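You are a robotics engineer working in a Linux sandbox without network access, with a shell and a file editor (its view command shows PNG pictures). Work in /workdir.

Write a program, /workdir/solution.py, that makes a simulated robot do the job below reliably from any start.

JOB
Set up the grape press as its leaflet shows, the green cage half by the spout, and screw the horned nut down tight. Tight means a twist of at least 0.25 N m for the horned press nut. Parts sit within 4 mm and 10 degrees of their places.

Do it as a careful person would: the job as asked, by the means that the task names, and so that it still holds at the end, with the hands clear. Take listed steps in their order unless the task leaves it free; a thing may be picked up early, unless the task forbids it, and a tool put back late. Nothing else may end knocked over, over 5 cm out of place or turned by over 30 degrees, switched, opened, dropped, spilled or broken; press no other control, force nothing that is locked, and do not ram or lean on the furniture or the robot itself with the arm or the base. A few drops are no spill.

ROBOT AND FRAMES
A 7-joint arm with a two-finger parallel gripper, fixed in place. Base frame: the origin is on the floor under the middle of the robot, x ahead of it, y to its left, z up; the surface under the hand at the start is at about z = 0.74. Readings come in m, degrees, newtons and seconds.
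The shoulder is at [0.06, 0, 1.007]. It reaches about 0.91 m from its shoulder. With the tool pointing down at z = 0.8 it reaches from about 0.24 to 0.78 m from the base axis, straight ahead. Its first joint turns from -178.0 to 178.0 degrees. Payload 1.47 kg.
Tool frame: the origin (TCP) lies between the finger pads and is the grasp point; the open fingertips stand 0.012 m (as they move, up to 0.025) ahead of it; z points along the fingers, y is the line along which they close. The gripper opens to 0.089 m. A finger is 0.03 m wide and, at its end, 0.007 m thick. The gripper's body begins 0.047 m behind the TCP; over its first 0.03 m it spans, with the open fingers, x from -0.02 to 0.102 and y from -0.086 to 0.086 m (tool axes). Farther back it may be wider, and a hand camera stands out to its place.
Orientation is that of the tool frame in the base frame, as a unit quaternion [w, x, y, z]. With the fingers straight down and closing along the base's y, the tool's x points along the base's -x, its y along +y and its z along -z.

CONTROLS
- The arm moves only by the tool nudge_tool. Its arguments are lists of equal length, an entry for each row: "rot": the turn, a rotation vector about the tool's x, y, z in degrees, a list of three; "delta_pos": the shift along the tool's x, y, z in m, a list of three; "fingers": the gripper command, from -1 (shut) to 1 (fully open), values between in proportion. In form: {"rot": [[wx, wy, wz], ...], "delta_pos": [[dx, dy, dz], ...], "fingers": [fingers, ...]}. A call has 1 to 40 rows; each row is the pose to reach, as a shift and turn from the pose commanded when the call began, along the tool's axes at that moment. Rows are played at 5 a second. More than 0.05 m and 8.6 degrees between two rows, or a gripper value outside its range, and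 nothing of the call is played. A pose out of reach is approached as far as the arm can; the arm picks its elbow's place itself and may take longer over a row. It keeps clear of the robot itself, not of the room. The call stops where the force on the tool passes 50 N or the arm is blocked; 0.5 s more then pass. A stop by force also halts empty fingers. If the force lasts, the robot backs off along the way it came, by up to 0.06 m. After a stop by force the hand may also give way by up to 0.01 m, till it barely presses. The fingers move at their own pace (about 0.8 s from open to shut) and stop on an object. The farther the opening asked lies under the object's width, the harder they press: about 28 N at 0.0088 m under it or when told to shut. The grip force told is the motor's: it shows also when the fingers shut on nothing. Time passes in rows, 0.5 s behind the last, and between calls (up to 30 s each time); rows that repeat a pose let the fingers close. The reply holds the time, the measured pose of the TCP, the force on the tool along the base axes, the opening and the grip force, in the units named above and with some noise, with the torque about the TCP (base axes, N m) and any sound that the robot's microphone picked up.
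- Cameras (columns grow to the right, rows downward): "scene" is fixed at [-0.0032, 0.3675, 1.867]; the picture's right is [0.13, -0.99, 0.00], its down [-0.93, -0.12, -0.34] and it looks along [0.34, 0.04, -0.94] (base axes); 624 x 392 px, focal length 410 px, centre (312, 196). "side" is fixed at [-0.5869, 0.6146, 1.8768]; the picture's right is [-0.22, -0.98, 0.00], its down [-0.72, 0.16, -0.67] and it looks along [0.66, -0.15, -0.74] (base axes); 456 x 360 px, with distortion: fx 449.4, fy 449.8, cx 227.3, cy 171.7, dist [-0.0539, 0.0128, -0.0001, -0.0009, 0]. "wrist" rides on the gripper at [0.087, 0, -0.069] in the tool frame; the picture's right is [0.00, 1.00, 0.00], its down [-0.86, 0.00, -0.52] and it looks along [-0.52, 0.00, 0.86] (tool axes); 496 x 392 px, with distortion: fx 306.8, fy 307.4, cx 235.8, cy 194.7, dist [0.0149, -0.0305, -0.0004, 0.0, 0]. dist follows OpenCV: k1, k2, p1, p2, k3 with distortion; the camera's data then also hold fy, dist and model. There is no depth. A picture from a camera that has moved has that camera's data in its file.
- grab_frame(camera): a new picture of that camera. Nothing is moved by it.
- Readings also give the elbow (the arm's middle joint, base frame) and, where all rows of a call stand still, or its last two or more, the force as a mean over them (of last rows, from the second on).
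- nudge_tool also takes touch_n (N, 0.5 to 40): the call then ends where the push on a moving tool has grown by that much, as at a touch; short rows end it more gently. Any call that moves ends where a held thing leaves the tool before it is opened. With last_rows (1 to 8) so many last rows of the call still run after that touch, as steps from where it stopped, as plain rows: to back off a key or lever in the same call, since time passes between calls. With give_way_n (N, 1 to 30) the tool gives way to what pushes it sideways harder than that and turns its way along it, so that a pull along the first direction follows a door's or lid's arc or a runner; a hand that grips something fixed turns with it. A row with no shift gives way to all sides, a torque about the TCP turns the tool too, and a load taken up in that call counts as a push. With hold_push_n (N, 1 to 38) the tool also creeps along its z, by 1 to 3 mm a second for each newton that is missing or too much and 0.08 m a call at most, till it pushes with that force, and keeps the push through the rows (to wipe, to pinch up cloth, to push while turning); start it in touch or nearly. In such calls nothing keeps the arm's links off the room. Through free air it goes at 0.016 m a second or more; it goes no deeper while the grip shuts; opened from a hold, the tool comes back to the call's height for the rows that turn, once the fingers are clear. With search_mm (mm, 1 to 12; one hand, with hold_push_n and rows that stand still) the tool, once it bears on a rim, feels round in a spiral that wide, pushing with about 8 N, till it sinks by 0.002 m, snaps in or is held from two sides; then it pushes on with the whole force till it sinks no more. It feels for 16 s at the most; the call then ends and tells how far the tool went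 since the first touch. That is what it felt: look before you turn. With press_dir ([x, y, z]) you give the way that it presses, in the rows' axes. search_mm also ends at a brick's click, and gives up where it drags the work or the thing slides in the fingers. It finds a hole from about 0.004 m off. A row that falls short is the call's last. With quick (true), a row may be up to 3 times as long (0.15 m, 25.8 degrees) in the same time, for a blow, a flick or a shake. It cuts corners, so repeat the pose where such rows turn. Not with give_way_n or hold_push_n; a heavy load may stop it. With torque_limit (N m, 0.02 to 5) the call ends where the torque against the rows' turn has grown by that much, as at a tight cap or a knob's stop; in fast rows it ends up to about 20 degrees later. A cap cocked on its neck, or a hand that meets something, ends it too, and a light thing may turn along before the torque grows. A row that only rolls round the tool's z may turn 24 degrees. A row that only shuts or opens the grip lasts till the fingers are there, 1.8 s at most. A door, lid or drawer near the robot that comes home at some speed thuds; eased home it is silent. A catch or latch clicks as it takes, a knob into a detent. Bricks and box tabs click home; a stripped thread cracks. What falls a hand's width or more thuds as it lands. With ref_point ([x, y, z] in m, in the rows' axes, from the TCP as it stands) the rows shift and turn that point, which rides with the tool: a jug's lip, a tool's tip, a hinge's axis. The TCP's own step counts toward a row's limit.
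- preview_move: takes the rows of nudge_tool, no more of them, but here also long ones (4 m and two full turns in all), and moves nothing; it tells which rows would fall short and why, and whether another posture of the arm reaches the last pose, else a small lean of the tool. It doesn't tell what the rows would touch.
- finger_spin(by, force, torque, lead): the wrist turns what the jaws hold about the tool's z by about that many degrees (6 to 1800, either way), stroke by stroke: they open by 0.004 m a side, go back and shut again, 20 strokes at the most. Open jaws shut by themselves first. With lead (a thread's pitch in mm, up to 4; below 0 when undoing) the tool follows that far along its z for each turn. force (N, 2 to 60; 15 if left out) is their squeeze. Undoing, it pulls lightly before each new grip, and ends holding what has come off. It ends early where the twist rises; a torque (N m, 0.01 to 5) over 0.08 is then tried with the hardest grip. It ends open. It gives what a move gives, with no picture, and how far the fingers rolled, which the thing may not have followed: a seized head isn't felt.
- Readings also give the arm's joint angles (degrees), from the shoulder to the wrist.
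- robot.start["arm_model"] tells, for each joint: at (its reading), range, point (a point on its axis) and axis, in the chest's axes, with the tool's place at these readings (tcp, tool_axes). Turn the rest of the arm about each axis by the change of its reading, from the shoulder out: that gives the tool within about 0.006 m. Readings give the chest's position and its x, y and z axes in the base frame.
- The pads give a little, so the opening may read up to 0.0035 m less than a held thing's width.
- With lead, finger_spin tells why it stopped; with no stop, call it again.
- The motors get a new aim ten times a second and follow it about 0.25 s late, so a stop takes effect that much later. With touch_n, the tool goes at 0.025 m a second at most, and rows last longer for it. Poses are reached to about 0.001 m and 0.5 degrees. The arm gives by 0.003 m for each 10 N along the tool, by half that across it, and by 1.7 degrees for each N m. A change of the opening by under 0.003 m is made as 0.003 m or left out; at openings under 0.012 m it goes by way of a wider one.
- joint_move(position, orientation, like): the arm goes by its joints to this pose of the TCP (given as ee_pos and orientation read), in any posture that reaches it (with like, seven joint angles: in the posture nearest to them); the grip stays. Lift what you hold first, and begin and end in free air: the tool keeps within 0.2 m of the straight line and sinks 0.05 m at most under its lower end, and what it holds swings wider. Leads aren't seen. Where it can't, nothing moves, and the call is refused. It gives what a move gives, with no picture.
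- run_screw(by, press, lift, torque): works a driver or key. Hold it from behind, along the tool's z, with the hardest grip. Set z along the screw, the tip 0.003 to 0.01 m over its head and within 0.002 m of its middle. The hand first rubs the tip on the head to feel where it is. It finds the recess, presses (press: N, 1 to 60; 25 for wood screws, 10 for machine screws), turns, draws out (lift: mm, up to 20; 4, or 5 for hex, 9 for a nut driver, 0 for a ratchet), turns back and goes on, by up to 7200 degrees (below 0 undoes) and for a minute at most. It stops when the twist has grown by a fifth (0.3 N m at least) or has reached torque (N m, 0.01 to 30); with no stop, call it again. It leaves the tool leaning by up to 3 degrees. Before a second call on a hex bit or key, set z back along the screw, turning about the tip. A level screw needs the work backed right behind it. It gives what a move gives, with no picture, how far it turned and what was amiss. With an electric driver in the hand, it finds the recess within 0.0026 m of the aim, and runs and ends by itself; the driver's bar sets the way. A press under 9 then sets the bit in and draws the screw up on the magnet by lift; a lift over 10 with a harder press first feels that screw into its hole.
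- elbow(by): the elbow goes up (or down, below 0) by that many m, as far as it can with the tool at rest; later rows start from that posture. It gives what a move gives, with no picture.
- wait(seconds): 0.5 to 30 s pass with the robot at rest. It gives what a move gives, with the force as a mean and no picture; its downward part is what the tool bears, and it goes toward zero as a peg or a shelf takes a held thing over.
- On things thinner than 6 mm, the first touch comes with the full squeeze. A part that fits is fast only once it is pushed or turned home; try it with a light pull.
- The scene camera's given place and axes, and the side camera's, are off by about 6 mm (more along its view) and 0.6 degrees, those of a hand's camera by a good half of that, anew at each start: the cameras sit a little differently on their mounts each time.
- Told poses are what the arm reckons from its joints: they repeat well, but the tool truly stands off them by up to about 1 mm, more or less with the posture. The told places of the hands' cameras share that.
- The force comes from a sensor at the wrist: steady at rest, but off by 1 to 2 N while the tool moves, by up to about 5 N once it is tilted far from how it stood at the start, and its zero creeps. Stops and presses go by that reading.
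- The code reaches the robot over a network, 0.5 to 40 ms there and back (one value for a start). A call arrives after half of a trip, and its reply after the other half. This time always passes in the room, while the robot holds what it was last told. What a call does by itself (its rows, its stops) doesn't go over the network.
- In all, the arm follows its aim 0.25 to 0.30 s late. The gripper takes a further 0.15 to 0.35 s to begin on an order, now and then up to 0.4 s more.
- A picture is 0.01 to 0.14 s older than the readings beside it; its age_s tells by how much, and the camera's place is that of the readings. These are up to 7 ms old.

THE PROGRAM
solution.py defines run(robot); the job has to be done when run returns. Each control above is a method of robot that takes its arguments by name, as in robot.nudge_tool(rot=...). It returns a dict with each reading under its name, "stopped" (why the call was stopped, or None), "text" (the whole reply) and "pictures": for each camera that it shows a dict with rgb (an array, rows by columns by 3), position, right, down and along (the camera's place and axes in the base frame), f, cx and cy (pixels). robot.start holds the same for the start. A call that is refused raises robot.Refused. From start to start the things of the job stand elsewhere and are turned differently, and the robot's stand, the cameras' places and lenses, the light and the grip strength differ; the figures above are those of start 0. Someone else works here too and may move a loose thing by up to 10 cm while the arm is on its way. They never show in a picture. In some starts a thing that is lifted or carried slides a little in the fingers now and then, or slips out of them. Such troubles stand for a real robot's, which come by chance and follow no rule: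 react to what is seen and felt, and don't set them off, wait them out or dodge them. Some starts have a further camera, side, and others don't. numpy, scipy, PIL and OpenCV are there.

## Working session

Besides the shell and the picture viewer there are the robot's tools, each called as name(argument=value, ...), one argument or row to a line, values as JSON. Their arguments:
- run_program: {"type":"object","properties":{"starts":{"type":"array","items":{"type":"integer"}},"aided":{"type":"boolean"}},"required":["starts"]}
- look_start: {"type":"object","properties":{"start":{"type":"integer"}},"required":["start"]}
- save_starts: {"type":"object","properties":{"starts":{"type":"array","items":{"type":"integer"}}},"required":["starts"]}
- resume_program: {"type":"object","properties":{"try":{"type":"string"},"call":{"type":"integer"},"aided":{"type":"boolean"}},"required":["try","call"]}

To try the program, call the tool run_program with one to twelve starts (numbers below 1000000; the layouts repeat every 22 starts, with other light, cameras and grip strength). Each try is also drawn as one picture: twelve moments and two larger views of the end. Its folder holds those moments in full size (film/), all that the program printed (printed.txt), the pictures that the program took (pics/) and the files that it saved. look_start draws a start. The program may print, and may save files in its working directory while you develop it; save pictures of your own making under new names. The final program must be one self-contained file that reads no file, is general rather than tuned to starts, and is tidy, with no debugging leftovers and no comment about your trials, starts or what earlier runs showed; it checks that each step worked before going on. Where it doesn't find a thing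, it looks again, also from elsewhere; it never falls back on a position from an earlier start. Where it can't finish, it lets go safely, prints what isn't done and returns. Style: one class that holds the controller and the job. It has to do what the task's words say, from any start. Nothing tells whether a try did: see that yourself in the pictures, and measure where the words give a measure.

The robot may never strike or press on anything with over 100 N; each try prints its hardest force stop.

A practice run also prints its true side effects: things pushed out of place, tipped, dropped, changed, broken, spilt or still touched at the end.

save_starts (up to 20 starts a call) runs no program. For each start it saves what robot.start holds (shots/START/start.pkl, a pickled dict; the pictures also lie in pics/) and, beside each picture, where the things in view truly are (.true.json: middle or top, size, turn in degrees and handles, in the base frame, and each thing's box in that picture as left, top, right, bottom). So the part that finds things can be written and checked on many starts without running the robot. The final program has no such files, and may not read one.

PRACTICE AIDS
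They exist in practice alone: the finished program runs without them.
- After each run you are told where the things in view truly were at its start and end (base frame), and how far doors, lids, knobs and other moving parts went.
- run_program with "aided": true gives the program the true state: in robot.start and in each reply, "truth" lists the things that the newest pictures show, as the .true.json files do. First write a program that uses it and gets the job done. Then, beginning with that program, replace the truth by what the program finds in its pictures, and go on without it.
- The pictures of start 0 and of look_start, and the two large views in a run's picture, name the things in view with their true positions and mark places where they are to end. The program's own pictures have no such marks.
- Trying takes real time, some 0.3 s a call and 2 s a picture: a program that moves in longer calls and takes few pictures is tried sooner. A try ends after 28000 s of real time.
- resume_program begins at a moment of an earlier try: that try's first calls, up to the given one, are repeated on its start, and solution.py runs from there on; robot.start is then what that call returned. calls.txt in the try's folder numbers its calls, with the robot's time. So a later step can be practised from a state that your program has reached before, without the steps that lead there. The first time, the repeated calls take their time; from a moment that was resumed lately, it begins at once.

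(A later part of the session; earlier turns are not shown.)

```bash
cd /workdir && sed -n 1,430p src/e_job.py
```

```text
# ---------------------------------------------------------------- the controller and the job

CRUISE = 235    # mm over the table at which the hand and its load clear everything
LEEWAY = 21     # mm that a carried part keeps over what is under it
TIGHT = 0.5     # N m
TRIES = 10      # so often a step is taken up before the job is given up


class PressJob:
    def __init__(self, robot):
        self.robot = robot
        self.arm = arm_from(robot.start)
        self.take_reading(robot.start)
        self.aim = self.tool    # the pose last commanded
        self.fingers = OPEN     # the opening asked, in mm
        self.mount = CAMERA     # the wrist camera in the tool frame
        self.table = 0.74
        self.press = None
        self.area = None        # the bounds of the table top that is known
        self.things = []        # all that is known to stand on the table or in the press
        self.held = None
        self.slots = {}         # for each kind, the slot of the rack that was emptied last
        self.focus = None       # where the part in work was last known to be
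        self.grips = lru_cache(None)(grips)    # kept, so that their costs can follow how they fare
        self.rough_grips = lru_cache(None)(rough_grips)
        self.tight = False

    # ------------------------------------------------------------ moving

    def take_reading(self, reply):
        self.reading = reply
        self.width = reply["gripper_width"] / MM
        self.tool = np.eye(4)
        self.tool[:3, :3] = Rotation.from_quat(np.roll(reply["orientation"], -1)).as_matrix()
        self.tool[:3, 3] = reply["ee_pos"]

    def call(self, control, **arguments):
        """Works a control and tells why it was stopped, if it was."""
        try:
            self.take_reading(getattr(self.robot, control)(**arguments))
        except self.robot.Refused:
            return "refused"
        if self.held:
            self.focus = apply(self.tool @ self.held.in_hand, self.held.shape.middle)
            if self.width < self.held.least or "left the tool" in str(self.reading["stopped"]):
                name, self.held, self.aim = self.held.name, None, self.tool
                raise RuntimeError(f"the {name} slipped out of the fingers")
        return self.reading["stopped"]

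    def play(self, poses, **options):
        """Plays tool poses as the rows of one call and tells why it was stopped, if it was."""
        rows = np.array([untwist(inv(self.aim) @ pose) for pose in poses])
        stopped = self.call("nudge_tool", rot=rows[:, 3:].tolist(), delta_pos=(rows[:, :3] * MM).tolist(),
                            fingers=[float(2 * self.fingers / OPEN - 1)] * len(rows), **options)
        if stopped or "hold_push_n" in options:
            line = np.linspace(0, 1, 400)[:, None] * rows[-1]
            reached = line[norm(line - untwist(inv(self.aim) @ self.tool), axis=1).argmin()]
            poses = [self.aim @ twist(reached)]
        self.aim = poses[-1] if norm(untwist(inv(poses[-1]) @ self.tool)) < 4 else self.tool
        return stopped

    def glide(self, goals, stride=25.0, **options):
        """Goes straight from goal to goal, stride mm a row, and tells why it was stopped, if it was."""
        poses = []
        for start, goal in zip([self.aim, *goals], goals):
            way = untwist(inv(start) @ goal)
            n = int(max(norm(way[:3]) / stride, norm(way[3:]) / 7)) + 1
            poses += [start @ twist(way * (k + 1) / n) for k in range(n)]
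        for first in range(0, len(poses), 40):
            stopped = self.play(poses[first:first + 40], **options)
            if stopped:
                return stopped
        return None

    def move(self, goal, stride=25.0, **options):
        return self.glide([goal], stride, **options)

    def go(self, goal, stride=25.0, **options):
        """Like move, but the way has to be free."""
        stopped = self.move(goal, stride, **options)
        if stopped or norm(self.tool[:3, 3] - goal[:3, 3]) > 6 * MM:
            raise RuntimeError(f"the hand did not get to its place ({stopped or 'out of reach'})")

    def trimmed(self, goal):
        """The pose to command so that the tool, which stands a little off its aim, meets the goal."""
        return shifted(goal, (self.aim - self.tool)[:3, 3] / MM)

    def set_fingers(self, opening):
        self.fingers = min(opening, OPEN)
        self.play([self.aim] * 4)

    def hand_points(self, pose, opening):
        return apply(pose, hand_shape(round(opening)).points)

    def load_points(self, pose):
        """Points on the hand and on what it holds, with the tool at this pose."""
        points = self.hand_points(pose, self.width)
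        if self.held:
            points = np.r_[points, apply(pose @ self.held.in_hand, self.held.shape.points)]
        return points

    def ascent(self, pose):
        """The way from this pose to cruising height: straight up as far as the arm reaches, and
        from there drawn toward the robot. Gives the corner and the end of that way."""
        climb = max(0, CRUISE - (self.load_points(pose)[:, 2].min() - self.table) / MM)
        inward = polar(1, bearing(self.arm, pose[:3, 3]) + 180)[0]
        above = [raised(pose, mm) for mm in np.arange(climb, 0, -10)]
        drawn = [shifted(pose, inward * pull + (0, 0, climb)) for pull in (*range(0, 240, 20), -30, -60)]
        return [next((p for p in poses if posture(self.arm, p, 2) is not None), pose)
                for poses in (above, drawn)]

    def follow(self, poses, **options):
        for pose in poses:
            if norm(pose[:3, 3] - self.aim[:3, 3]) > 3 * MM:
                self.go(pose, **options)

    def reach(self, pose):
        angles = posture(self.arm, pose, 0)
        if angles is None:
            raise RuntimeError("a place is out of reach")
        return angles

    def swing(self, goal, splits=3):
        """Goes to a high pose by the joints; a way that would dip too low is split and raised."""
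        angles = self.reach(goal)
        way = [forward(self.arm, a)[0] for a in np.linspace(self.reading["joint angles"], angles, 11)]
        turn = np.roll(Rotation.from_matrix(goal[:3, :3]).as_quat(), 1)
        if min(gap(self.load_points(pose), self.things) for pose in way[1:-1]) > 15 or not splits:
            stopped = self.call("joint_move", position=goal[:3, 3].tolist(), orientation=turn.tolist(),
                                like=angles.tolist())
            self.aim = self.tool if stopped else goal
            if not stopped:
                return
            if stopped != "refused" or not splits:
                raise RuntimeError(f"the arm did not get to its place ({stopped})")
        self.swing(self.ascent(way[5])[1], splits - 1)
        self.swing(goal, splits - 1)

    def travel(self, goal):
        """Goes up, over at cruising height and feels its way down to the goal."""
        self.follow(self.ascent(self.aim))
        corner, high = self.ascent(goal)
        self.swing(high)
        self.follow([corner, goal], touch_n=10)

    def low_ways(self, goal):
        """Curved ways for the held part to the tool pose goal, each as low as the things under
        it allow. The lowest and shortest come first: there a part that slips does least harm."""
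        angles = np.array(self.reading["joint angles"])
        change = self.reach(goal) - angles
        middle = apply(self.held.in_hand, self.held.shape.middle)
        first, last = apply(self.aim, middle), apply(goal, middle)
        n = int(max(norm(last - first) / (14 * MM), norm(change[4:]) / 4.5)) + 6
        t = np.linspace(0, 1, n)[:, None]
        points = self.load_points(np.eye(4))
        points = thinned(points[points[:, 2] > -0.17] - middle, 7 * MM)
        height = relief(self.things, self.press.pose[:3, 3], 2)
        bends = np.r_[[(0, 0, 0)], polar(0.15, range(0, 360, 45))]
        options = []
        for turning in (t, np.minimum(1, t / 0.7), np.maximum(0, t - 0.3) / 0.7):
            turns_by = np.array([forward(self.arm, angles + change * k)[0][:3, :3] for k in turning])
            cloud = (turns_by @ points.T).transpose(0, 2, 1).astype(np.float32)
            for bend, last_bend in ((a, b) for a in bends for b in bends):
                way = first + (last - first) * t + 3 * t * (1 - t) * ((1 - t) * bend + t * last_bend)
                floor = (height(cloud + way[:, None]) - cloud[..., 2]).max(1)
                way[:, 2] = maximum_filter1d(floor, 3) + LEEWAY * MM
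                unknown = (way[:, :2] @ self.area[:, :2].T + self.area[:, 2]).max(1) > 0.01
                risk = way[:, 2] + cloud[..., 2].min(1) - self.table + 0.04 + unknown
                options.append((norm(np.gradient(way, axis=0), axis=1) @ risk, way, turns_by))
        for _, way, turns_by in sorted(options, key=lambda option: option[0]):
            poses = np.tile(np.eye(4), (n, 1, 1))
            poses[:, :3, :3], poses[:, :3, 3] = turns_by, way - turns_by @ middle
            yield list(poses)

    def carry(self, goal):
        """Takes the held part to the tool pose goal, low and slowly where the arm can."""
        for poses in self.low_ways(goal):
            if all(posture(self.arm, pose, 0) is not None for pose in poses[::3]):
                poses[-1][2, 3] = max(poses[-1][2, 3], goal[2, 3])
                stopped = self.glide(poses, 22)
                if stopped:
                    raise RuntimeError(f"the {self.held.name} did not get to its place ({stopped})")
                return
        self.travel(self.ascent(goal)[0])

    # ------------------------------------------------------------ seeing

    def snap(self):
        self.call("wait", seconds=0.5)
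        picture = self.robot.grab_frame(camera="wrist")["pictures"]["wrist"]
        view = make_view(picture, self.reading["ee_pos"], self.width)
        view.pose = view.tool @ self.mount
        return view

    def look_at(self, place, distance=0.36, turn=0, leans=(-31, -20, -10, 0, -42)):
        """Takes a picture of a place from above; gives a list of the one view, or an empty one."""
        for lean in leans:
            pose = downward(0, 0, 0, bearing(self.arm, place) + turn, lean)
            camera = pose @ CAMERA
            pose[:3, 3] = place - camera[:3, 2] * distance - camera[:3, 3]
            angles = posture(self.arm, pose)
            if angles is not None and angles[3] < 152:
                self.travel(pose)
                return [self.snap()]
        return []

    def add(self, name, pose, model=None):
        """Notes a thing; its task is the step that it fulfils, once it does."""
        thing = Bag(name=name, pose=pose, shape=model or SHAPES[name], task=None)
        self.things.append(thing)
        return thing

    def forget(self, thing):
        self.things = self.others(thing)

    def others(self, thing):
        return [other for other in self.things if other is not thing]

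    def find_press(self):
        """Takes hints from the fixed cameras, then looks along the table until the press shows."""
        hints = [candidates("press", [make_view(picture)], self.table, 1)[0]
                 for name, picture in self.robot.start["pictures"].items() if name != "wrist"]
        places = [pose[:3, 3] for _, pose in sorted(hints, key=lambda hint: -hint[0])]
        start = bearing(self.arm, self.tool[:3, 3])
        places += list(polar(0.55, start + np.array([0, 35, -35, 70, -70, 105, -105]), self.table,
                             self.arm.points[0]))
        for place in places:
            for _ in range(2):
                views = self.look_at(place, 0.45)
                if not views:
                    break
                likeness, pose = candidates("press", views, self.table, 1)[0]
                centred = norm(pose[:3, 3] - place) < 0.06
                if likeness > 1.3 and centred:
                    return pose, views
                if centred or likeness < 0.6:
                    break
                place = pose[:3, 3]
        raise RuntimeError("the press base was not found")

    def calibrate(self, press, views):
        """Finds the press and the wrist camera's true mount together, from views all round."""
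        for turn, lean in ((-140, 0), (-60, -35), (20, 0), (80, -31), (150, -10)):
            views += self.look_at(press[:3, 3] + (0, 0, 0.05), 0.33, turn, (lean, lean - 12))
        steady = Bag(**{**vars(views[0]), "tool": None, "tone": np.mean([v.tone for v in views], 0)})
        fingers = (steady, OPEN_FINGERS, [])
        fit = fit_edges([fingers], lambda x: [inv(CAMERA @ twist(x))], [4, 4, 4, 0, 0, 0],
                        (24, 16, 10, 6, 4, 3, 2))
        mount = CAMERA @ twist(fit.x)
        views[0].pose = views[0].tool @ mount
        press = fit_part("press", press, views[:1], [], [8, 8, 4, 0, 0, 3], (8, 6, 4, 3, 2)).pose
        trusted = views
        for slack, reaches in ((0.1, (10, 8, 6, 4, 3, 2)), (0.4, (4, 3, 2)), (0.4, (3, 2, 2))):
            def poses(x):
                camera = mount @ twist(x[6:12])
                cameras = [shifted(view.tool @ camera, error)
                           for view, error in zip(trusted, x[12:].reshape(-1, 3))]
                return [inv(camera)] + [inv(pose) @ press @ twist(x[:6]) for pose in cameras]

            spread = [6, 6, 6, 0, 0, 3] + [2] * 3 + [0.5] * 3 + [slack] * 3 * len(trusted)
            fit = fit_edges([fingers] + [(view, SHAPES["press"], []) for view in trusted],
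                            poses, spread, reaches)
            press, mount = press @ twist(fit.x[:6]), mount @ twist(fit.x[6:12])
            good = fit.support[1:] > max(0.45, 0.7 * fit.support[1:].max())
            trusted = views if len(trusted) < len(views) else [v for v, ok in zip(views, good) if ok]
        if good.sum() < 4:
            raise RuntimeError("the pictures of the press base do not agree")
        self.mount, self.table, self.focus = mount, press[2, 3], press[:3, 3]
        self.press = self.add("press", press)
        for view in views:
            view.pose = view.tool @ mount
        return views

    def missing(self):
        known = [thing.name for thing in self.things]
        return [name for name, part in KINDS.items() if known.count(name) < part.count]

    def refit(self, thing, views, slack=2.0):
        """Fits a part to the views, leaving it at rest on what it lies on."""
        upright = tilt(thing.pose) < 8
        lean = 2 if upright and thing.name in RACKED else 0
        spread = [slack, slack, 0.4, lean, lean, slack if KINDS[thing.name].period or not upright else 0]
        return fit_part(thing.name, thing.pose, views, self.others(thing), spread)

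    def settled(self, name, pose):
        """The pose set exactly on the table, if the part rests there."""
        model = SHAPES[name]
        for pitch in (0, *RESTS.get(name, ())):
            rest = frame(yaw=heading(pose[:, 1]) - 90, pitch=pitch)
            z = self.table - (apply(rest, model.points)[:, 2].min() if pitch else -KINDS[name].foot * MM)
            rest[:3, 3] = apply(pose, model.middle) - apply(rest, model.middle)
            if norm(untwist(inv(rest) @ pose)[3:]) < (7 if pitch else 4) and abs(rest[2, 3] - z) < 3.5 * MM:
                rest[2, 3] = z
                return rest
        return pose

    def detect(self, views):
        """Adds the parts that are missing so far and show in the views."""
        for name in self.missing():
            part, found = KINDS[name], []
            for likeness, pose in candidates(name, views, self.table, part.count + 3):
                if likeness < part.proof - 0.9:
                    continue
                starts = (0, 18, -18) if name in ("green", "black") else (0,)
                fit = max((self.refit(Bag(name=name, pose=pose @ frame(yaw=yaw)), views, 3)
                           for yaw in starts), key=lambda fit: fit.mean)
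                if len(starts) == 1 or (greenness(fit.pose, views) > 0.25) == (name == "green"):
                    found.append((likeness + fit.mean, fit.pose))
            for proof, pose in sorted(found, key=lambda item: -item[0]):
                rivals = [thing for thing in self.things if thing.name != "rack"
                          or name not in RACKED]
                free = gap(apply(pose, SHAPES[name].core), rivals, overhangs=True) > 0
                if proof > part.proof and free and name in self.missing():
                    self.add(name, self.settled(name, pose))

    def survey(self, views):
        """Looks over the table round the press until every part is found."""
        first = [(120, -330), (-70, -330), (-90, -170), (130, -90), (140, 110), (-20, 190),
                 (-50, 350), (130, 330)]
        further = [(200, 0), (40, 500), (-180, 330), (-200, 0), (-200, -330), (40, -500)]
        for spots in (first, further):
            for x, y in spots:
                views += self.look_at(apply(self.press.pose, (x * MM, y * MM, 0)))
            if not any(thing.name == "leaflet" for thing in self.things):
                sheet = leaflet_shape(views, self.press.pose)
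                if sheet:
                    self.add("leaflet", self.press.pose, sheet)
            self.review(views)
            self.detect(views)
            if not self.missing():
                break
        places = apply(self.press.pose, np.c_[first, np.zeros(len(first))] * MM)
        self.search(views, [self.focus, *places], 0.4)
        if self.area is None:
            known = [apply(t.pose, t.shape.points)[:, :2] for t in self.things if t.name != "leaflet"]
            self.area = ConvexHull(np.vstack(known)).equations

    def review(self, views):
        """Checks the loose parts against new views and forgets those that have gone."""
        for thing in self.loose():
            fit = self.refit(thing, views)
            if fit.count.sum() > 30:
                thing.pose = self.settled(thing.name, np.r_[fit.pose[:2], thing.pose[2:3], fit.pose[3:]])
                if fit.mean < 0.4:
                    self.forget(thing)

    def search(self, views, places, proof):
        """Hunts round the places for the missing parts, however they may lie, and adds those
        that show with this proof."""
        for name in self.missing():
            while name in self.missing() and name in RESTS:
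                seats = [self.press.pose @ task.seat for task in self.to_do() if task.name == name]
                fits = [fit for place in places
                        for fit in hunt(name, views, self.things, np.r_[place[:2], self.table], seats[:1])]
                fit = max(fits, key=lambda fit: fit.proof, default=None)
                if not fit or fit.proof < proof:
                    break
                self.add(name, self.settled(name, fit.pose))

    def check_seated(self, views):
        """Finds the seated parts again that the views should show, but not in their places."""
        for thing in [thing for thing in self.things if thing.task]:
            fit = self.refit(thing, views)
            if fit.count.sum() > 0.5 * len(thing.shape.edges):
                fits = [fit] if fit.mean > 0.4 else [
                    fit for fit in hunt(thing.name, views, self.others(thing), self.press.pose[:3, 3], [])
                    if fit.proof > 0.65]
                if fits and not sits(thing.name, fits[0].pose, self.press.pose @ thing.task.seat, 1.15):
                    thing.pose, thing.task = fits[0].pose, None

    def look_round(self, place):
        """Views of one place from several sides."""
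        views = []
        for turn, lean in ((0, -31), (80, -5), (-80, -5), (0, -55), (0, -5), (50, -20), (-50, -20), (0, -45)):
            if len(views) < 4:
                views += self.look_at(place, 0.33, turn, (lean, lean - 10))
        return views

    def loose(self):
        return [thing for thing in self.things if thing.name in RESTS and not thing.task]

    # ------------------------------------------------------------ planning

    def room(self, pose, opening, things, approach=None):
        """The hand's clearance in mm at this pose and all the way up from it; with an approach,
        on the way to that place beside it and up from there."""
        points = self.hand_points(pose, opening)
        if points[:, 2].min() < self.table + 0.8 * MM:
            return -1.0
        if approach is None:
            return gap(points, things, 6.0)
        clear = gap(points + approach * MM, things, 6.0)
        for share in (0, 0.3, 0.6):
            clear = gap(points + approach * MM * share, things, clear, overhangs=True) if clear > 0 else clear
        return clear

    def pick_plan(self, thing, way, others):
        """How to take the thing with this grip: the tool's pose, the opening, the approach if it
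        is not from straight above, and a cost."""
        pose = thing.pose @ way.tool
        if pose[2, 2] > -0.55 or abs(pose[2, 1]) > 0.7 or self.room(pose, way.width + 5, []) < 0:
            return None
        points = self.hand_points(pose, way.width + 5)
        if gap(points, [*others, thing], 1, overhangs=True) < 0.5:
            return None
        if posture(self.arm, pose) is None or posture(self.arm, raised(pose, 95)) is None:
            return None
        sideways = unit(np.cross(pose[:3, 1], (0, 0, 1)))
        for approach in (None, -35 * pose[:3, 2], *(sideways * mm for mm in (20, -20, 40, -40))):
            options = []
            for play in (7, 4.5, 2.5):
                clear = min(self.room(pose, way.width + 2 * play, others, approach),
                            self.room(pose, way.width, others, approach))
                if self.room(pose, way.width + 2 * play, [thing], approach) > 0:
                    options.append((min(clear, play), play))
                if clear >= play:
                    break
            clear, play = max(options, default=(0, 0))
            if clear >= 0.5:
                cost = way.cost + 6 / clear + 6 * abs(pose[2, 1]) + 2 * (approach is not None)
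                return Bag(thing=thing, way=way, pose=pose, opening=way.width + 2 * play,
                           approach=approach, cost=cost)
        return None

    def place_plan(self, task, way, seat, things):
        """How to bring a part that is held with this grip to the seat: its pose there and a cost."""
        options, over = [], max(25, SPINDLE_TOP + 22 - task.seat[2, 3] / MM)
        for exact in (seat @ frame(yaw=turn) for turn in turns(task.name)):
```

```bash
cd /workdir && sed -n 431,860p src/e_job.py
```

```text
            for pose in self.fudges(task.name, way, exact):
                angles = posture(self.arm, pose @ way.tool)
                if angles is not None and posture(self.arm, raised(pose, over) @ way.tool) is not None:
                    cost = norm(untwist(inv(exact) @ pose)) / 3 + abs(angles[6]) / 200
                    options.append(Bag(pose=pose, cost=cost))
        best = None
        for option in sorted(options, key=lambda option: option.cost):
            if best and option.cost + 1 >= best.cost:
                break
            clear = self.room(option.pose @ way.tool, way.width + 4, things)
            option.cost += 6 / max(clear, 0.1)
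            if clear >= 0.5 and (not best or option.cost < best.cost):
                best = option
        return best

    def fudges(self, name, way, pose):
        """Poses at or close by the seat: a block may have to leave room for the inner finger."""
        if name != "block":
            return [pose]
        outward = np.sign(apply(inv(pose), self.press.pose[:3, 3])[1]) * -1
        end = np.sign(way.pads[0, 3])
        return [pose @ frame(0, outward * out, 0, outward * end * yaw)
                for out, yaw in ((0, 0), (0.7, 2), (1.2, 3), (1.8, 4))]

    def racked(self, thing):
        return thing.name in RACKED and tilt(thing.pose) < 10 and thing.pose[2, 3] < self.table + 0.025

    def strays(self):
        """The loose parts that lie in the press or on other things, the highest first."""
        found = []
        for thing in self.loose():
            middle = apply(thing.pose, thing.shape.middle)
            points = apply(thing.pose, thing.shape.points)
            under = points[points[:, 2] < middle[2]] - (0, 0, 3 * MM)
            if not self.racked(thing) and gap(under, self.others(thing), 0, overhangs=True) < -1:
                found.append((middle[2], thing))
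        return [thing for _, thing in sorted(found, key=lambda item: -item[0])]

    def plan(self, task):
        """The next move toward this task. Parts that lie in the way are cleared first."""
        parts, strays = [thing for thing in self.loose() if thing.name == task.name], self.strays()
        if len(strays) > 1 or strays and strays[0].name != task.name:
            parts, plan = strays, self.to_rack(strays[0]) or self.detour(strays[:1])
        elif parts:
            parts, things = strays or parts, self.others(strays[0]) if strays else self.things
            plan = (self.direct(task, parts, things) or self.to_rack(parts[0])
                    or self.detour(parts, task, things))
        else:
            raise RuntimeError(f"the {task.label} was not found")
        return plan or self.make_room(parts[0])

    def make_room(self, part):
        """A way to move off one of the loose parts that hem this one in."""
        points = apply(part.pose, part.shape.points)
        gaps = [(gap(points, [other], 50), other) for other in self.loose()
                if other is not part and not self.racked(other)]
        for distance, other in sorted(gaps, key=lambda item: item[0]):
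            plan = distance < 50 and self.detour([other])
            if plan:
                return plan
        raise RuntimeError(f"no way was found to take the {part.name}")

    def to_rack(self, part):
        """A way to stand a fallen part in the slot of the rack that it came from, if there is one."""
        slot = self.slots.get(part.name)
        return slot and not self.racked(part) and self.direct(slot, [part], self.others(part))

    def direct(self, task, parts, things):
        """The cheapest way to take one of these parts straight to the seat, if there is one."""
        seat, best = self.press.pose @ task.seat, None
        for way in sorted(self.grips(task.name), key=lambda way: way.cost):
            if best and way.cost + 2.3 >= best.cost:
                break
            place = self.place_plan(task, way, seat, things)
            for pick in filter(None, (self.pick_plan(part, way, self.others(part)) for part in parts if place)):
                cost = pick.cost + place.cost + norm(pick.pose[:3, 3] - seat[:3, 3]) * 4 * (len(parts) > 1)
                if not best or cost < best.cost:
                    best = Bag(pick=pick, task=task, seat=place.pose, cost=cost)
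        return best

    def detour(self, parts, task=None, things=None):
        """A way to move one of these parts to a free spot on the table; with a task, to one from
        which it can go on to its seat. If it can't be turned upright yet, it is moved as it lies."""
        name = parts[0].name
        ways = sorted(self.grips(name) + self.rough_grips(name), key=lambda way: (way.slack, way.cost))
        picks = [self.pick_plan(part, way, self.others(part)) for part in parts for way in ways]
        picks = sorted(filter(None, picks), key=lambda pick: pick.cost + 2 * pick.pose[2, 2])
        ends = sorted((way for way in ways if task and way.slack < 5),
                      key=lambda way: not self.place_plan(task, way, self.press.pose @ task.seat, things))
        for angle in (*SET_DOWNS.get(name, (0, 25, 45, 65)), None):
            options = ((pick, pick.thing.pose if angle is None else tipped(pick.way, angle)) for pick in picks)
            for pick, turn in islice((o for o in options if from_above(name, o[1], o[0].way)), 6):
                if angle is None:
                    onward = (way for way in ways if from_above(name, np.eye(4), way))
                else:
                    onward = ends if not 0 < angle < 80 else []
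                onward = list(islice((way for way in onward if from_above(name, turn, way)), 4))
                there = Bag(name=name, shape=pick.thing.shape, pose=pick.thing.pose)
                others = self.others(pick.thing)
                for there.pose in islice(self.free_spots(pick.thing, turn), 72):
                    plans = (self.pick_plan(there, way, others) for way in [pick.way, *onward])
                    good = (plan and plan.approach is None for plan in plans)
                    if next(good) and (not onward or any(good)):
                        return Bag(pick=pick, task=step(name, name), seat=there.pose)
        return None

    def free_spots(self, thing, turn):
        """Poses on the table with room round the part when it is turned like this; those that
        are near and in easy reach come first."""
        points, middle = apply(turn, thing.shape.points), apply(turn, thing.shape.middle)
        rest = frame(*-middle[:2] / MM, -points[:, 2].min() / MM) @ turn
        spots = [self.press.pose @ frame(x, y) for x in range(-120, 241, 30) for y in range(-420, 421, 30)]
        others = self.others(thing)
        room = [gap(spot[None, :3, 3], others, 90) for spot in spots]
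        costs = [abs(norm((spot[:3, 3] - self.arm.points[0])[:2]) - 0.5) - 3 * clear * MM
                 + 0.7 * norm((spot - thing.pose)[:2, 3]) for spot, clear in zip(spots, room)]
        for k in np.argsort(costs):
            for yaw in range(0, 360, 30) if room[k] > 30 else ():
                pose = spots[k] @ frame(yaw=yaw) @ rest
                points = apply(pose, thing.shape.points)
                inside = (points[:, :2] @ self.area[:, :2].T + self.area[:, 2]).max() < 0
                if inside and gap(points, others) > 15:
                    yield pose

    # ------------------------------------------------------------ handling

    def hover(self, pose, things):
        """The lowest of a few heights over the pose at which the open hand has room."""
        for height in (95, 130, 170):
            if gap(self.hand_points(raised(pose, height), OPEN), things) > 12:
                break
        return raised(pose, height)

    def grasp(self, plan):
        """Looks at the part from close by and takes it."""
        thing, way = plan.thing, plan.way
        approach = (0, 0, 0) if plan.approach is None else plan.approach
        self.focus = apply(thing.pose, thing.shape.middle)
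        self.travel(self.hover(shifted(plan.pose, approach * np.array([1, 1, 0])), self.things))
        self.set_fingers(OPEN)
        fit = self.refit(thing, [self.snap()])
        if fit.mean < 0.2 and fit.count.sum() > 15:
            raise RuntimeError(f"the {thing.name} is not where it was")
        thing.pose = fit.pose
        pose = (level(thing.pose, way.pads) if tilt(thing.pose) < 4 else thing.pose) @ way.tool
        pose[2, 3] += max(0, self.table + 0.5 * MM - self.hand_points(pose, way.width)[:, 2].min())
        self.set_fingers(plan.opening)
        self.go(raised(shifted(pose, approach), 30), touch_n=6)
        if plan.approach is not None:
            self.go(self.trimmed(shifted(pose, approach)), 2.5, touch_n=5)
        self.go(self.trimmed(pose), 2.5, touch_n=5)
        self.set_fingers(0)
        if self.width < 1.5 or abs(self.width + 0.5 - way.width) > way.slack:
            raise RuntimeError(f"the fingers closed to {self.width:.0f} mm on the {thing.name}")
        view, pads = self.snap(), self.tool @ inv(way.tool) @ way.pads
        slip = untwist(inv(pads) @ thing.pose @ way.pads) * [1, 0, 1, 0, 1, 0]
        fit = fit_part(thing.name, pads @ twist(slip) @ inv(way.pads), [view], self.others(thing),
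                       [1.5, 1.5, 0.2, 0.3, 0.3, 1.0])
        if fit.mean < 0.25 and fit.count.sum() > 15:
            raise RuntimeError(f"the {thing.name} does not lie in the fingers as it should")
        thing.in_hand, thing.way, thing.origin = inv(view.tool) @ fit.pose, way, fit.pose
        thing.least = max(1, min(self.width, way.width) - 5 - 4 * (way.slack > 5))    # the opening
        if self.racked(thing):
            x, y, z = apply(inv(self.press.pose), fit.pose[:3, 3]) / MM
            yaw = heading((inv(self.press.pose) @ fit.pose)[:, 0])
            self.slots[thing.name] = step("slot", thing.name, x, y, z, yaw, entry=30 - z)
        self.held = thing
        self.forget(thing)

    def lift(self):
        """Lifts the held part, sliding it out first if it lies under the basin's rim."""
        self.go(raised(self.aim, 3), 1.5)
        points = self.load_points(self.tool)
        if points[:, 2].min() < self.table + 0.01 and gap(points, [self.press]) < 2:
            for way in (polar(r, a)[0] for r in range(4, 80, 4) for a in range(0, 360, 20)):
                there = points + way * MM
                if gap(there, [self.press], 4) > 3 and gap(there, self.things, 1) > 0:
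                    self.go(shifted(self.aim, way), 3, touch_n=6)
                    break
        self.go(raised(self.aim, 35 if self.held.name in RACKED else 12), 6)

    def inspect(self):
        """Finds the held part and the press in one picture; gives the press's pose as seen."""
        thing, view = self.held, self.snap()
        back, pads = inv(view.pose), thing.way.pads
        covers = [(other.shape, back @ other.pose) for other in self.things]
        fits = []
        for slid in np.arange(0, 21, 2.5):
            held = raised(view.tool @ thing.in_hand @ pads, -slid)
            fit = fit_edges([(view, thing.shape, covers)], lambda x: [back @ held @ twist(x) @ inv(pads)],
                            [0.5, 0.3, 1.5, 0.5, 1.5, 0.5], (6, 4, 3, 2, 2))
            fits.append((fit.mean - 0.05 * bool(slid), held @ twist(fit.x) @ inv(pads)))
        support, thing.pose = max(fits, key=lambda fit: fit[0])
        if support < 0.2 and fit.count.sum() > 15:
            thing.in_hand = inv(view.tool) @ raised(view.tool @ thing.in_hand, -20)    # it may hang low
            raise RuntimeError(f"the {thing.name} does not show in the fingers as it should")
        thing.in_hand = inv(view.tool) @ thing.pose
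        return fit_part("press", self.press.pose, [view], self.others(self.press) + [thing],
                        [0.7, 0.7, 0.4, 0, 0, 0], (3, 2, 2)).pose

    def put(self, task, seat):
        """Brings the held part over its seat, lines it up by sight and sets it in."""
        thing = self.held
        local = inv(self.press.pose) @ seat
        lobby = shifted(seat, self.press.pose[:3, :3] @ task.lobby)
        self.carry(lobby @ inv(thing.in_hand))
        if (self.tool @ thing.in_hand - lobby)[2, 3] > 20 * MM:
            self.inspect()
            self.follow([lobby @ inv(thing.in_hand)], touch_n=6)
        for _ in range(2):
            goal = self.inspect() @ local @ inv(thing.in_hand)
            if gap(self.hand_points(goal, self.width), self.things) < -2:
                raise RuntimeError(f"the {thing.name} has shifted too far in the fingers")
            if not (self.move(self.trimmed(raised(goal, task.lobby[2])), 3, touch_n=6)
                    or self.move(self.trimmed(raised(goal, task.entry + 4)), 2, touch_n=6)):
                if self.lower(self.trimmed(goal), seat[2, 3]):
                    return
            self.go(raised(self.aim, max(5, task.lobby[2] + (goal - self.aim)[2, 3] / MM)), 4)
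        raise RuntimeError(f"the {thing.name} did not go down to its seat")

    def lower(self, goal, floor):
        """Lowers the tool to the goal and tells whether the held part has come down to the floor.
        Where it catches on the way in, it is eased off and tried a little to the side."""
        asides = [(0, 0, 0), *polar(1.5, range(0, 360, 90)), *polar(3, range(30, 390, 60))]
        for aside in asides * 2:
            target, height = shifted(goal, aside), (self.aim - goal)[2, 3] / MM
            if norm(aside):
                if height < 15:
                    break
                self.move(raised(target, height), 1, touch_n=8)
            if height < 15 or not (self.move(raised(target, height - 10), 0.7, touch_n=5)
                                   or self.move(raised(target, 5), 3, touch_n=6)):
                self.move(raised(goal, min(5, height)), 1, touch_n=8)
                self.move(raised(goal, -3), 0.6, touch_n=3)
            self.inspect()
            if self.held.pose[2, 3] - floor < 2.5 * MM:
                return True
            self.go(raised(self.aim, 2.5), 1.5)
        return False

    def release(self):
        """Opens the fingers as far as there is room and draws them off the part."""
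        thing, self.held = self.held, None
        thing.pose = self.tool @ thing.in_hand
        play = max((min(self.room(self.tool, thing.way.width + 2 * play, self.things), play), play)
                   for play in (2, 3.5, 6))[1]
        self.set_fingers(thing.way.width + 2 * play)
        self.things.append(thing)
        start = self.aim
        self.go(raised(start, 25), 5)
        self.go(self.hover(start, self.things))
        self.set_fingers(OPEN)
        return thing

    def fit_in(self, task):
        """Takes a part to its seat, or to a spot on the way, and sees that it stays there."""
        plan = self.plan(task)
        plan.pick.way.cost += 0.7    # if this try fails, another grip is preferred
        self.grasp(plan.pick)
        self.lift()
        self.put(plan.task, plan.seat)
        thing = self.release()
        if tilt(plan.seat) < 1:
            thing.pose = level(thing.pose, thing.way.pads)
            thing.pose[2, 3] = plan.seat[2, 3]
        fit = self.refit(thing, [self.snap()])
        if fit.mean < 0.33:
            raise RuntimeError(f"the {thing.name} did not stay as it was put")
        thing.pose = self.settled(thing.name, standard(thing.name, fit.pose))
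        if plan.task is task:
            if not sits(thing.name, thing.pose, self.press.pose @ task.seat):
                raise RuntimeError(f"the {task.label} does not sit well")
            thing.task = task
        plan.pick.way.cost -= 0.7

    # ------------------------------------------------------------ the nut

    def turn(self, axis, by, rate, **options):
        """Turns the tool clockwise about an upright axis, rate degrees a row, and tells why it
        was stopped, if it was."""
        n = int(abs(by) / rate) + 1
        for first in range(0, n, 40):
            turns_by = (frame(yaw=-by / n * (k + 1)) for k in range(min(40, n - first)))
            stopped = self.play([axis @ turn @ inv(axis) @ self.aim for turn in turns_by], **options)
            if stopped:
                return stopped
        return None

    def take_nut(self, nut, pose):
        """Looks at the nut, finds it on the spindle and takes it by its hub; pose is the grip
        as expected. Gives the axis to turn the commanded pose about."""
        view, way = self.snap(), self.grips("nut")[0]
        axis = fit_part("press", self.press.pose, [view], self.others(self.press),
                        [0.7, 0.7, 0.4, 0, 0, 0], (3, 2, 2)).pose
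        expected = level(pose @ inv(way.tool), np.eye(4))
        expected[:2, 3] = axis[:2, 3]
        fits = [fit_part("nut", expected @ frame(yaw=yaw), [view], self.others(nut), [0.5, 0.5, 1, 0, 0, 3])
                for yaw in (0, -12, 12, 24, 36, 48)]
        fit = max(fits, key=lambda fit: fit.mean)
        if fit.mean < 0.35:
            raise RuntimeError("the nut does not show on the spindle")
        nut.pose = fit.pose
        pose = nut.pose @ way.tool
        self.go(raised(pose, 35))
        self.go(self.trimmed(pose), 4, touch_n=5)
        pivot = self.trimmed(axis)
        self.set_fingers(0)
        if abs(self.width - way.width) > 4:
            raise RuntimeError("the fingers missed the nut's hub")
        return pivot

    def tighten(self, axis, zero):
        """Turns on in small steps, in which the fingers come to bear on the horns, and tells
        whether the nut has withstood the twist asked. zero is the twist read in free air."""
        twists = [0.0]
        while self.reading["joint angles"][6] < 165 and len(twists) < 120:
            self.turn(axis, 0.7 if twists[-1] > 0.7 * TIGHT else 1.5, 1)
            self.call("wait", seconds=0.5)
            twists.append(self.reading["moment"][2] - zero)
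            if min(twists[-2:]) > TIGHT:
                self.turn(axis, -2, 1)
                return True
        return False

    def screw_down(self):
        """Turns the nut down half a turn at a time, and tightens it once it meets its seat."""
        nut = next(thing for thing in self.things if thing.name == "nut")
        way, stiff = self.grips("nut")[0], False
        pose = min((nut.pose @ frame(yaw=yaw) @ way.tool for yaw in turns("nut")),
                   key=lambda pose: abs(self.wrist_angle(pose) + 60))
        self.travel(raised(pose, 45))
        self.set_fingers(way.width + 14)
        for _ in range(22):
            zero = self.reading["moment"][2]
            axis = self.take_nut(nut, pose)
            in_hand = inv(self.tool) @ nut.pose
            slack = (nut.pose[2, 3] - self.table) / MM - NUT_SEAT
            if stiff and slack < 2.5:
                self.tight = self.tighten(axis, zero)
            else:
                stiff = self.turn(axis, 160 - self.reading["joint angles"][6], 2.5 if slack < 1.5 else 7,
                                  hold_push_n=4, torque_limit=0.35)
            nut.pose = level(self.tool @ in_hand, np.eye(4))
            self.set_fingers(way.width + 14)
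            self.aim = self.tool
            self.go(raised(self.aim, 45), 12)
            if self.tight:
                return
            back = 180 * (self.reading["joint angles"][6] > 35)
            self.turn(axis, -back, 7.5)
            pose = nut.pose @ frame(yaw=back) @ way.tool
        raise RuntimeError("the nut did not get tight")

    def wrist_angle(self, pose):
        angles = posture(self.arm, pose)
        return np.inf if angles is None else angles[6]

    # ------------------------------------------------------------ the job

    def let_go(self):
        """Empties the hand and lifts it clear. A held part is put back where it was taken or,
        failing that, set down on what is under it."""
        try:
            self.call("wait", seconds=1)
            if self.held:
                thing = self.held
                self.follow(self.ascent(self.aim)[:1], stride=6)
                self.put(step(thing.name, thing.name, entry=30 * (thing.name in RACKED)), thing.origin)
        except RuntimeError:
            if self.held:
                self.move(raised(self.aim, -(self.aim[2, 3] - self.table) / MM), 3, touch_n=4)
        if self.held:
            self.release()
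        if self.fingers < OPEN:
            self.set_fingers(max(self.fingers, self.width + 8))
        self.move(raised(self.aim, 30), 5)
        self.follow(self.ascent(self.aim))
        self.set_fingers(OPEN)

    def recover(self):
        """After a mishap, frees the hand and finds out how things lie where it happened."""
        self.let_go()
        views = self.look_round(np.r_[self.focus[:2], self.table + 0.04])
        self.review(views)
        self.search(views, [self.focus], 0.75)
        self.check_seated(views)
        if self.missing():
            self.survey(views)

    def to_do(self):
        return [task for task in STEPS if not any(thing.task is task for thing in self.things)]

    def work(self):
        """Does the steps in their order, and takes each up again after a mishap."""
        tries, upset = Counter(), False
        while not self.tight:
            left = len(self.to_do())
            tries[left] += 1
            if tries[left] > TRIES:
                raise RuntimeError("a step has failed too often")
            try:
                if upset:
                    self.recover()
                upset = False
                if self.to_do():
                    self.fit_in(self.to_do()[0])
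                else:
                    self.screw_down()
            except RuntimeError as error:
                upset = True
                print(f"Looking again: {error}.")

    def run(self):
        try:
            self.survey(self.calibrate(*self.find_press()))
            self.work()
        except RuntimeError as error:
            print(f"Stopping: {error}.")
        try:
            self.let_go()
        except RuntimeError as error:
            print(f"The hand may not be clear: {error}.")
        undone = [task.label for task in self.to_do()] + ["tightening the nut"] * (not self.tight)
        print("Not done: " + ", ".join(undone) + "." if undone else "The press is set up and tight.")


def run(robot):
    PressJob(robot).run()
```

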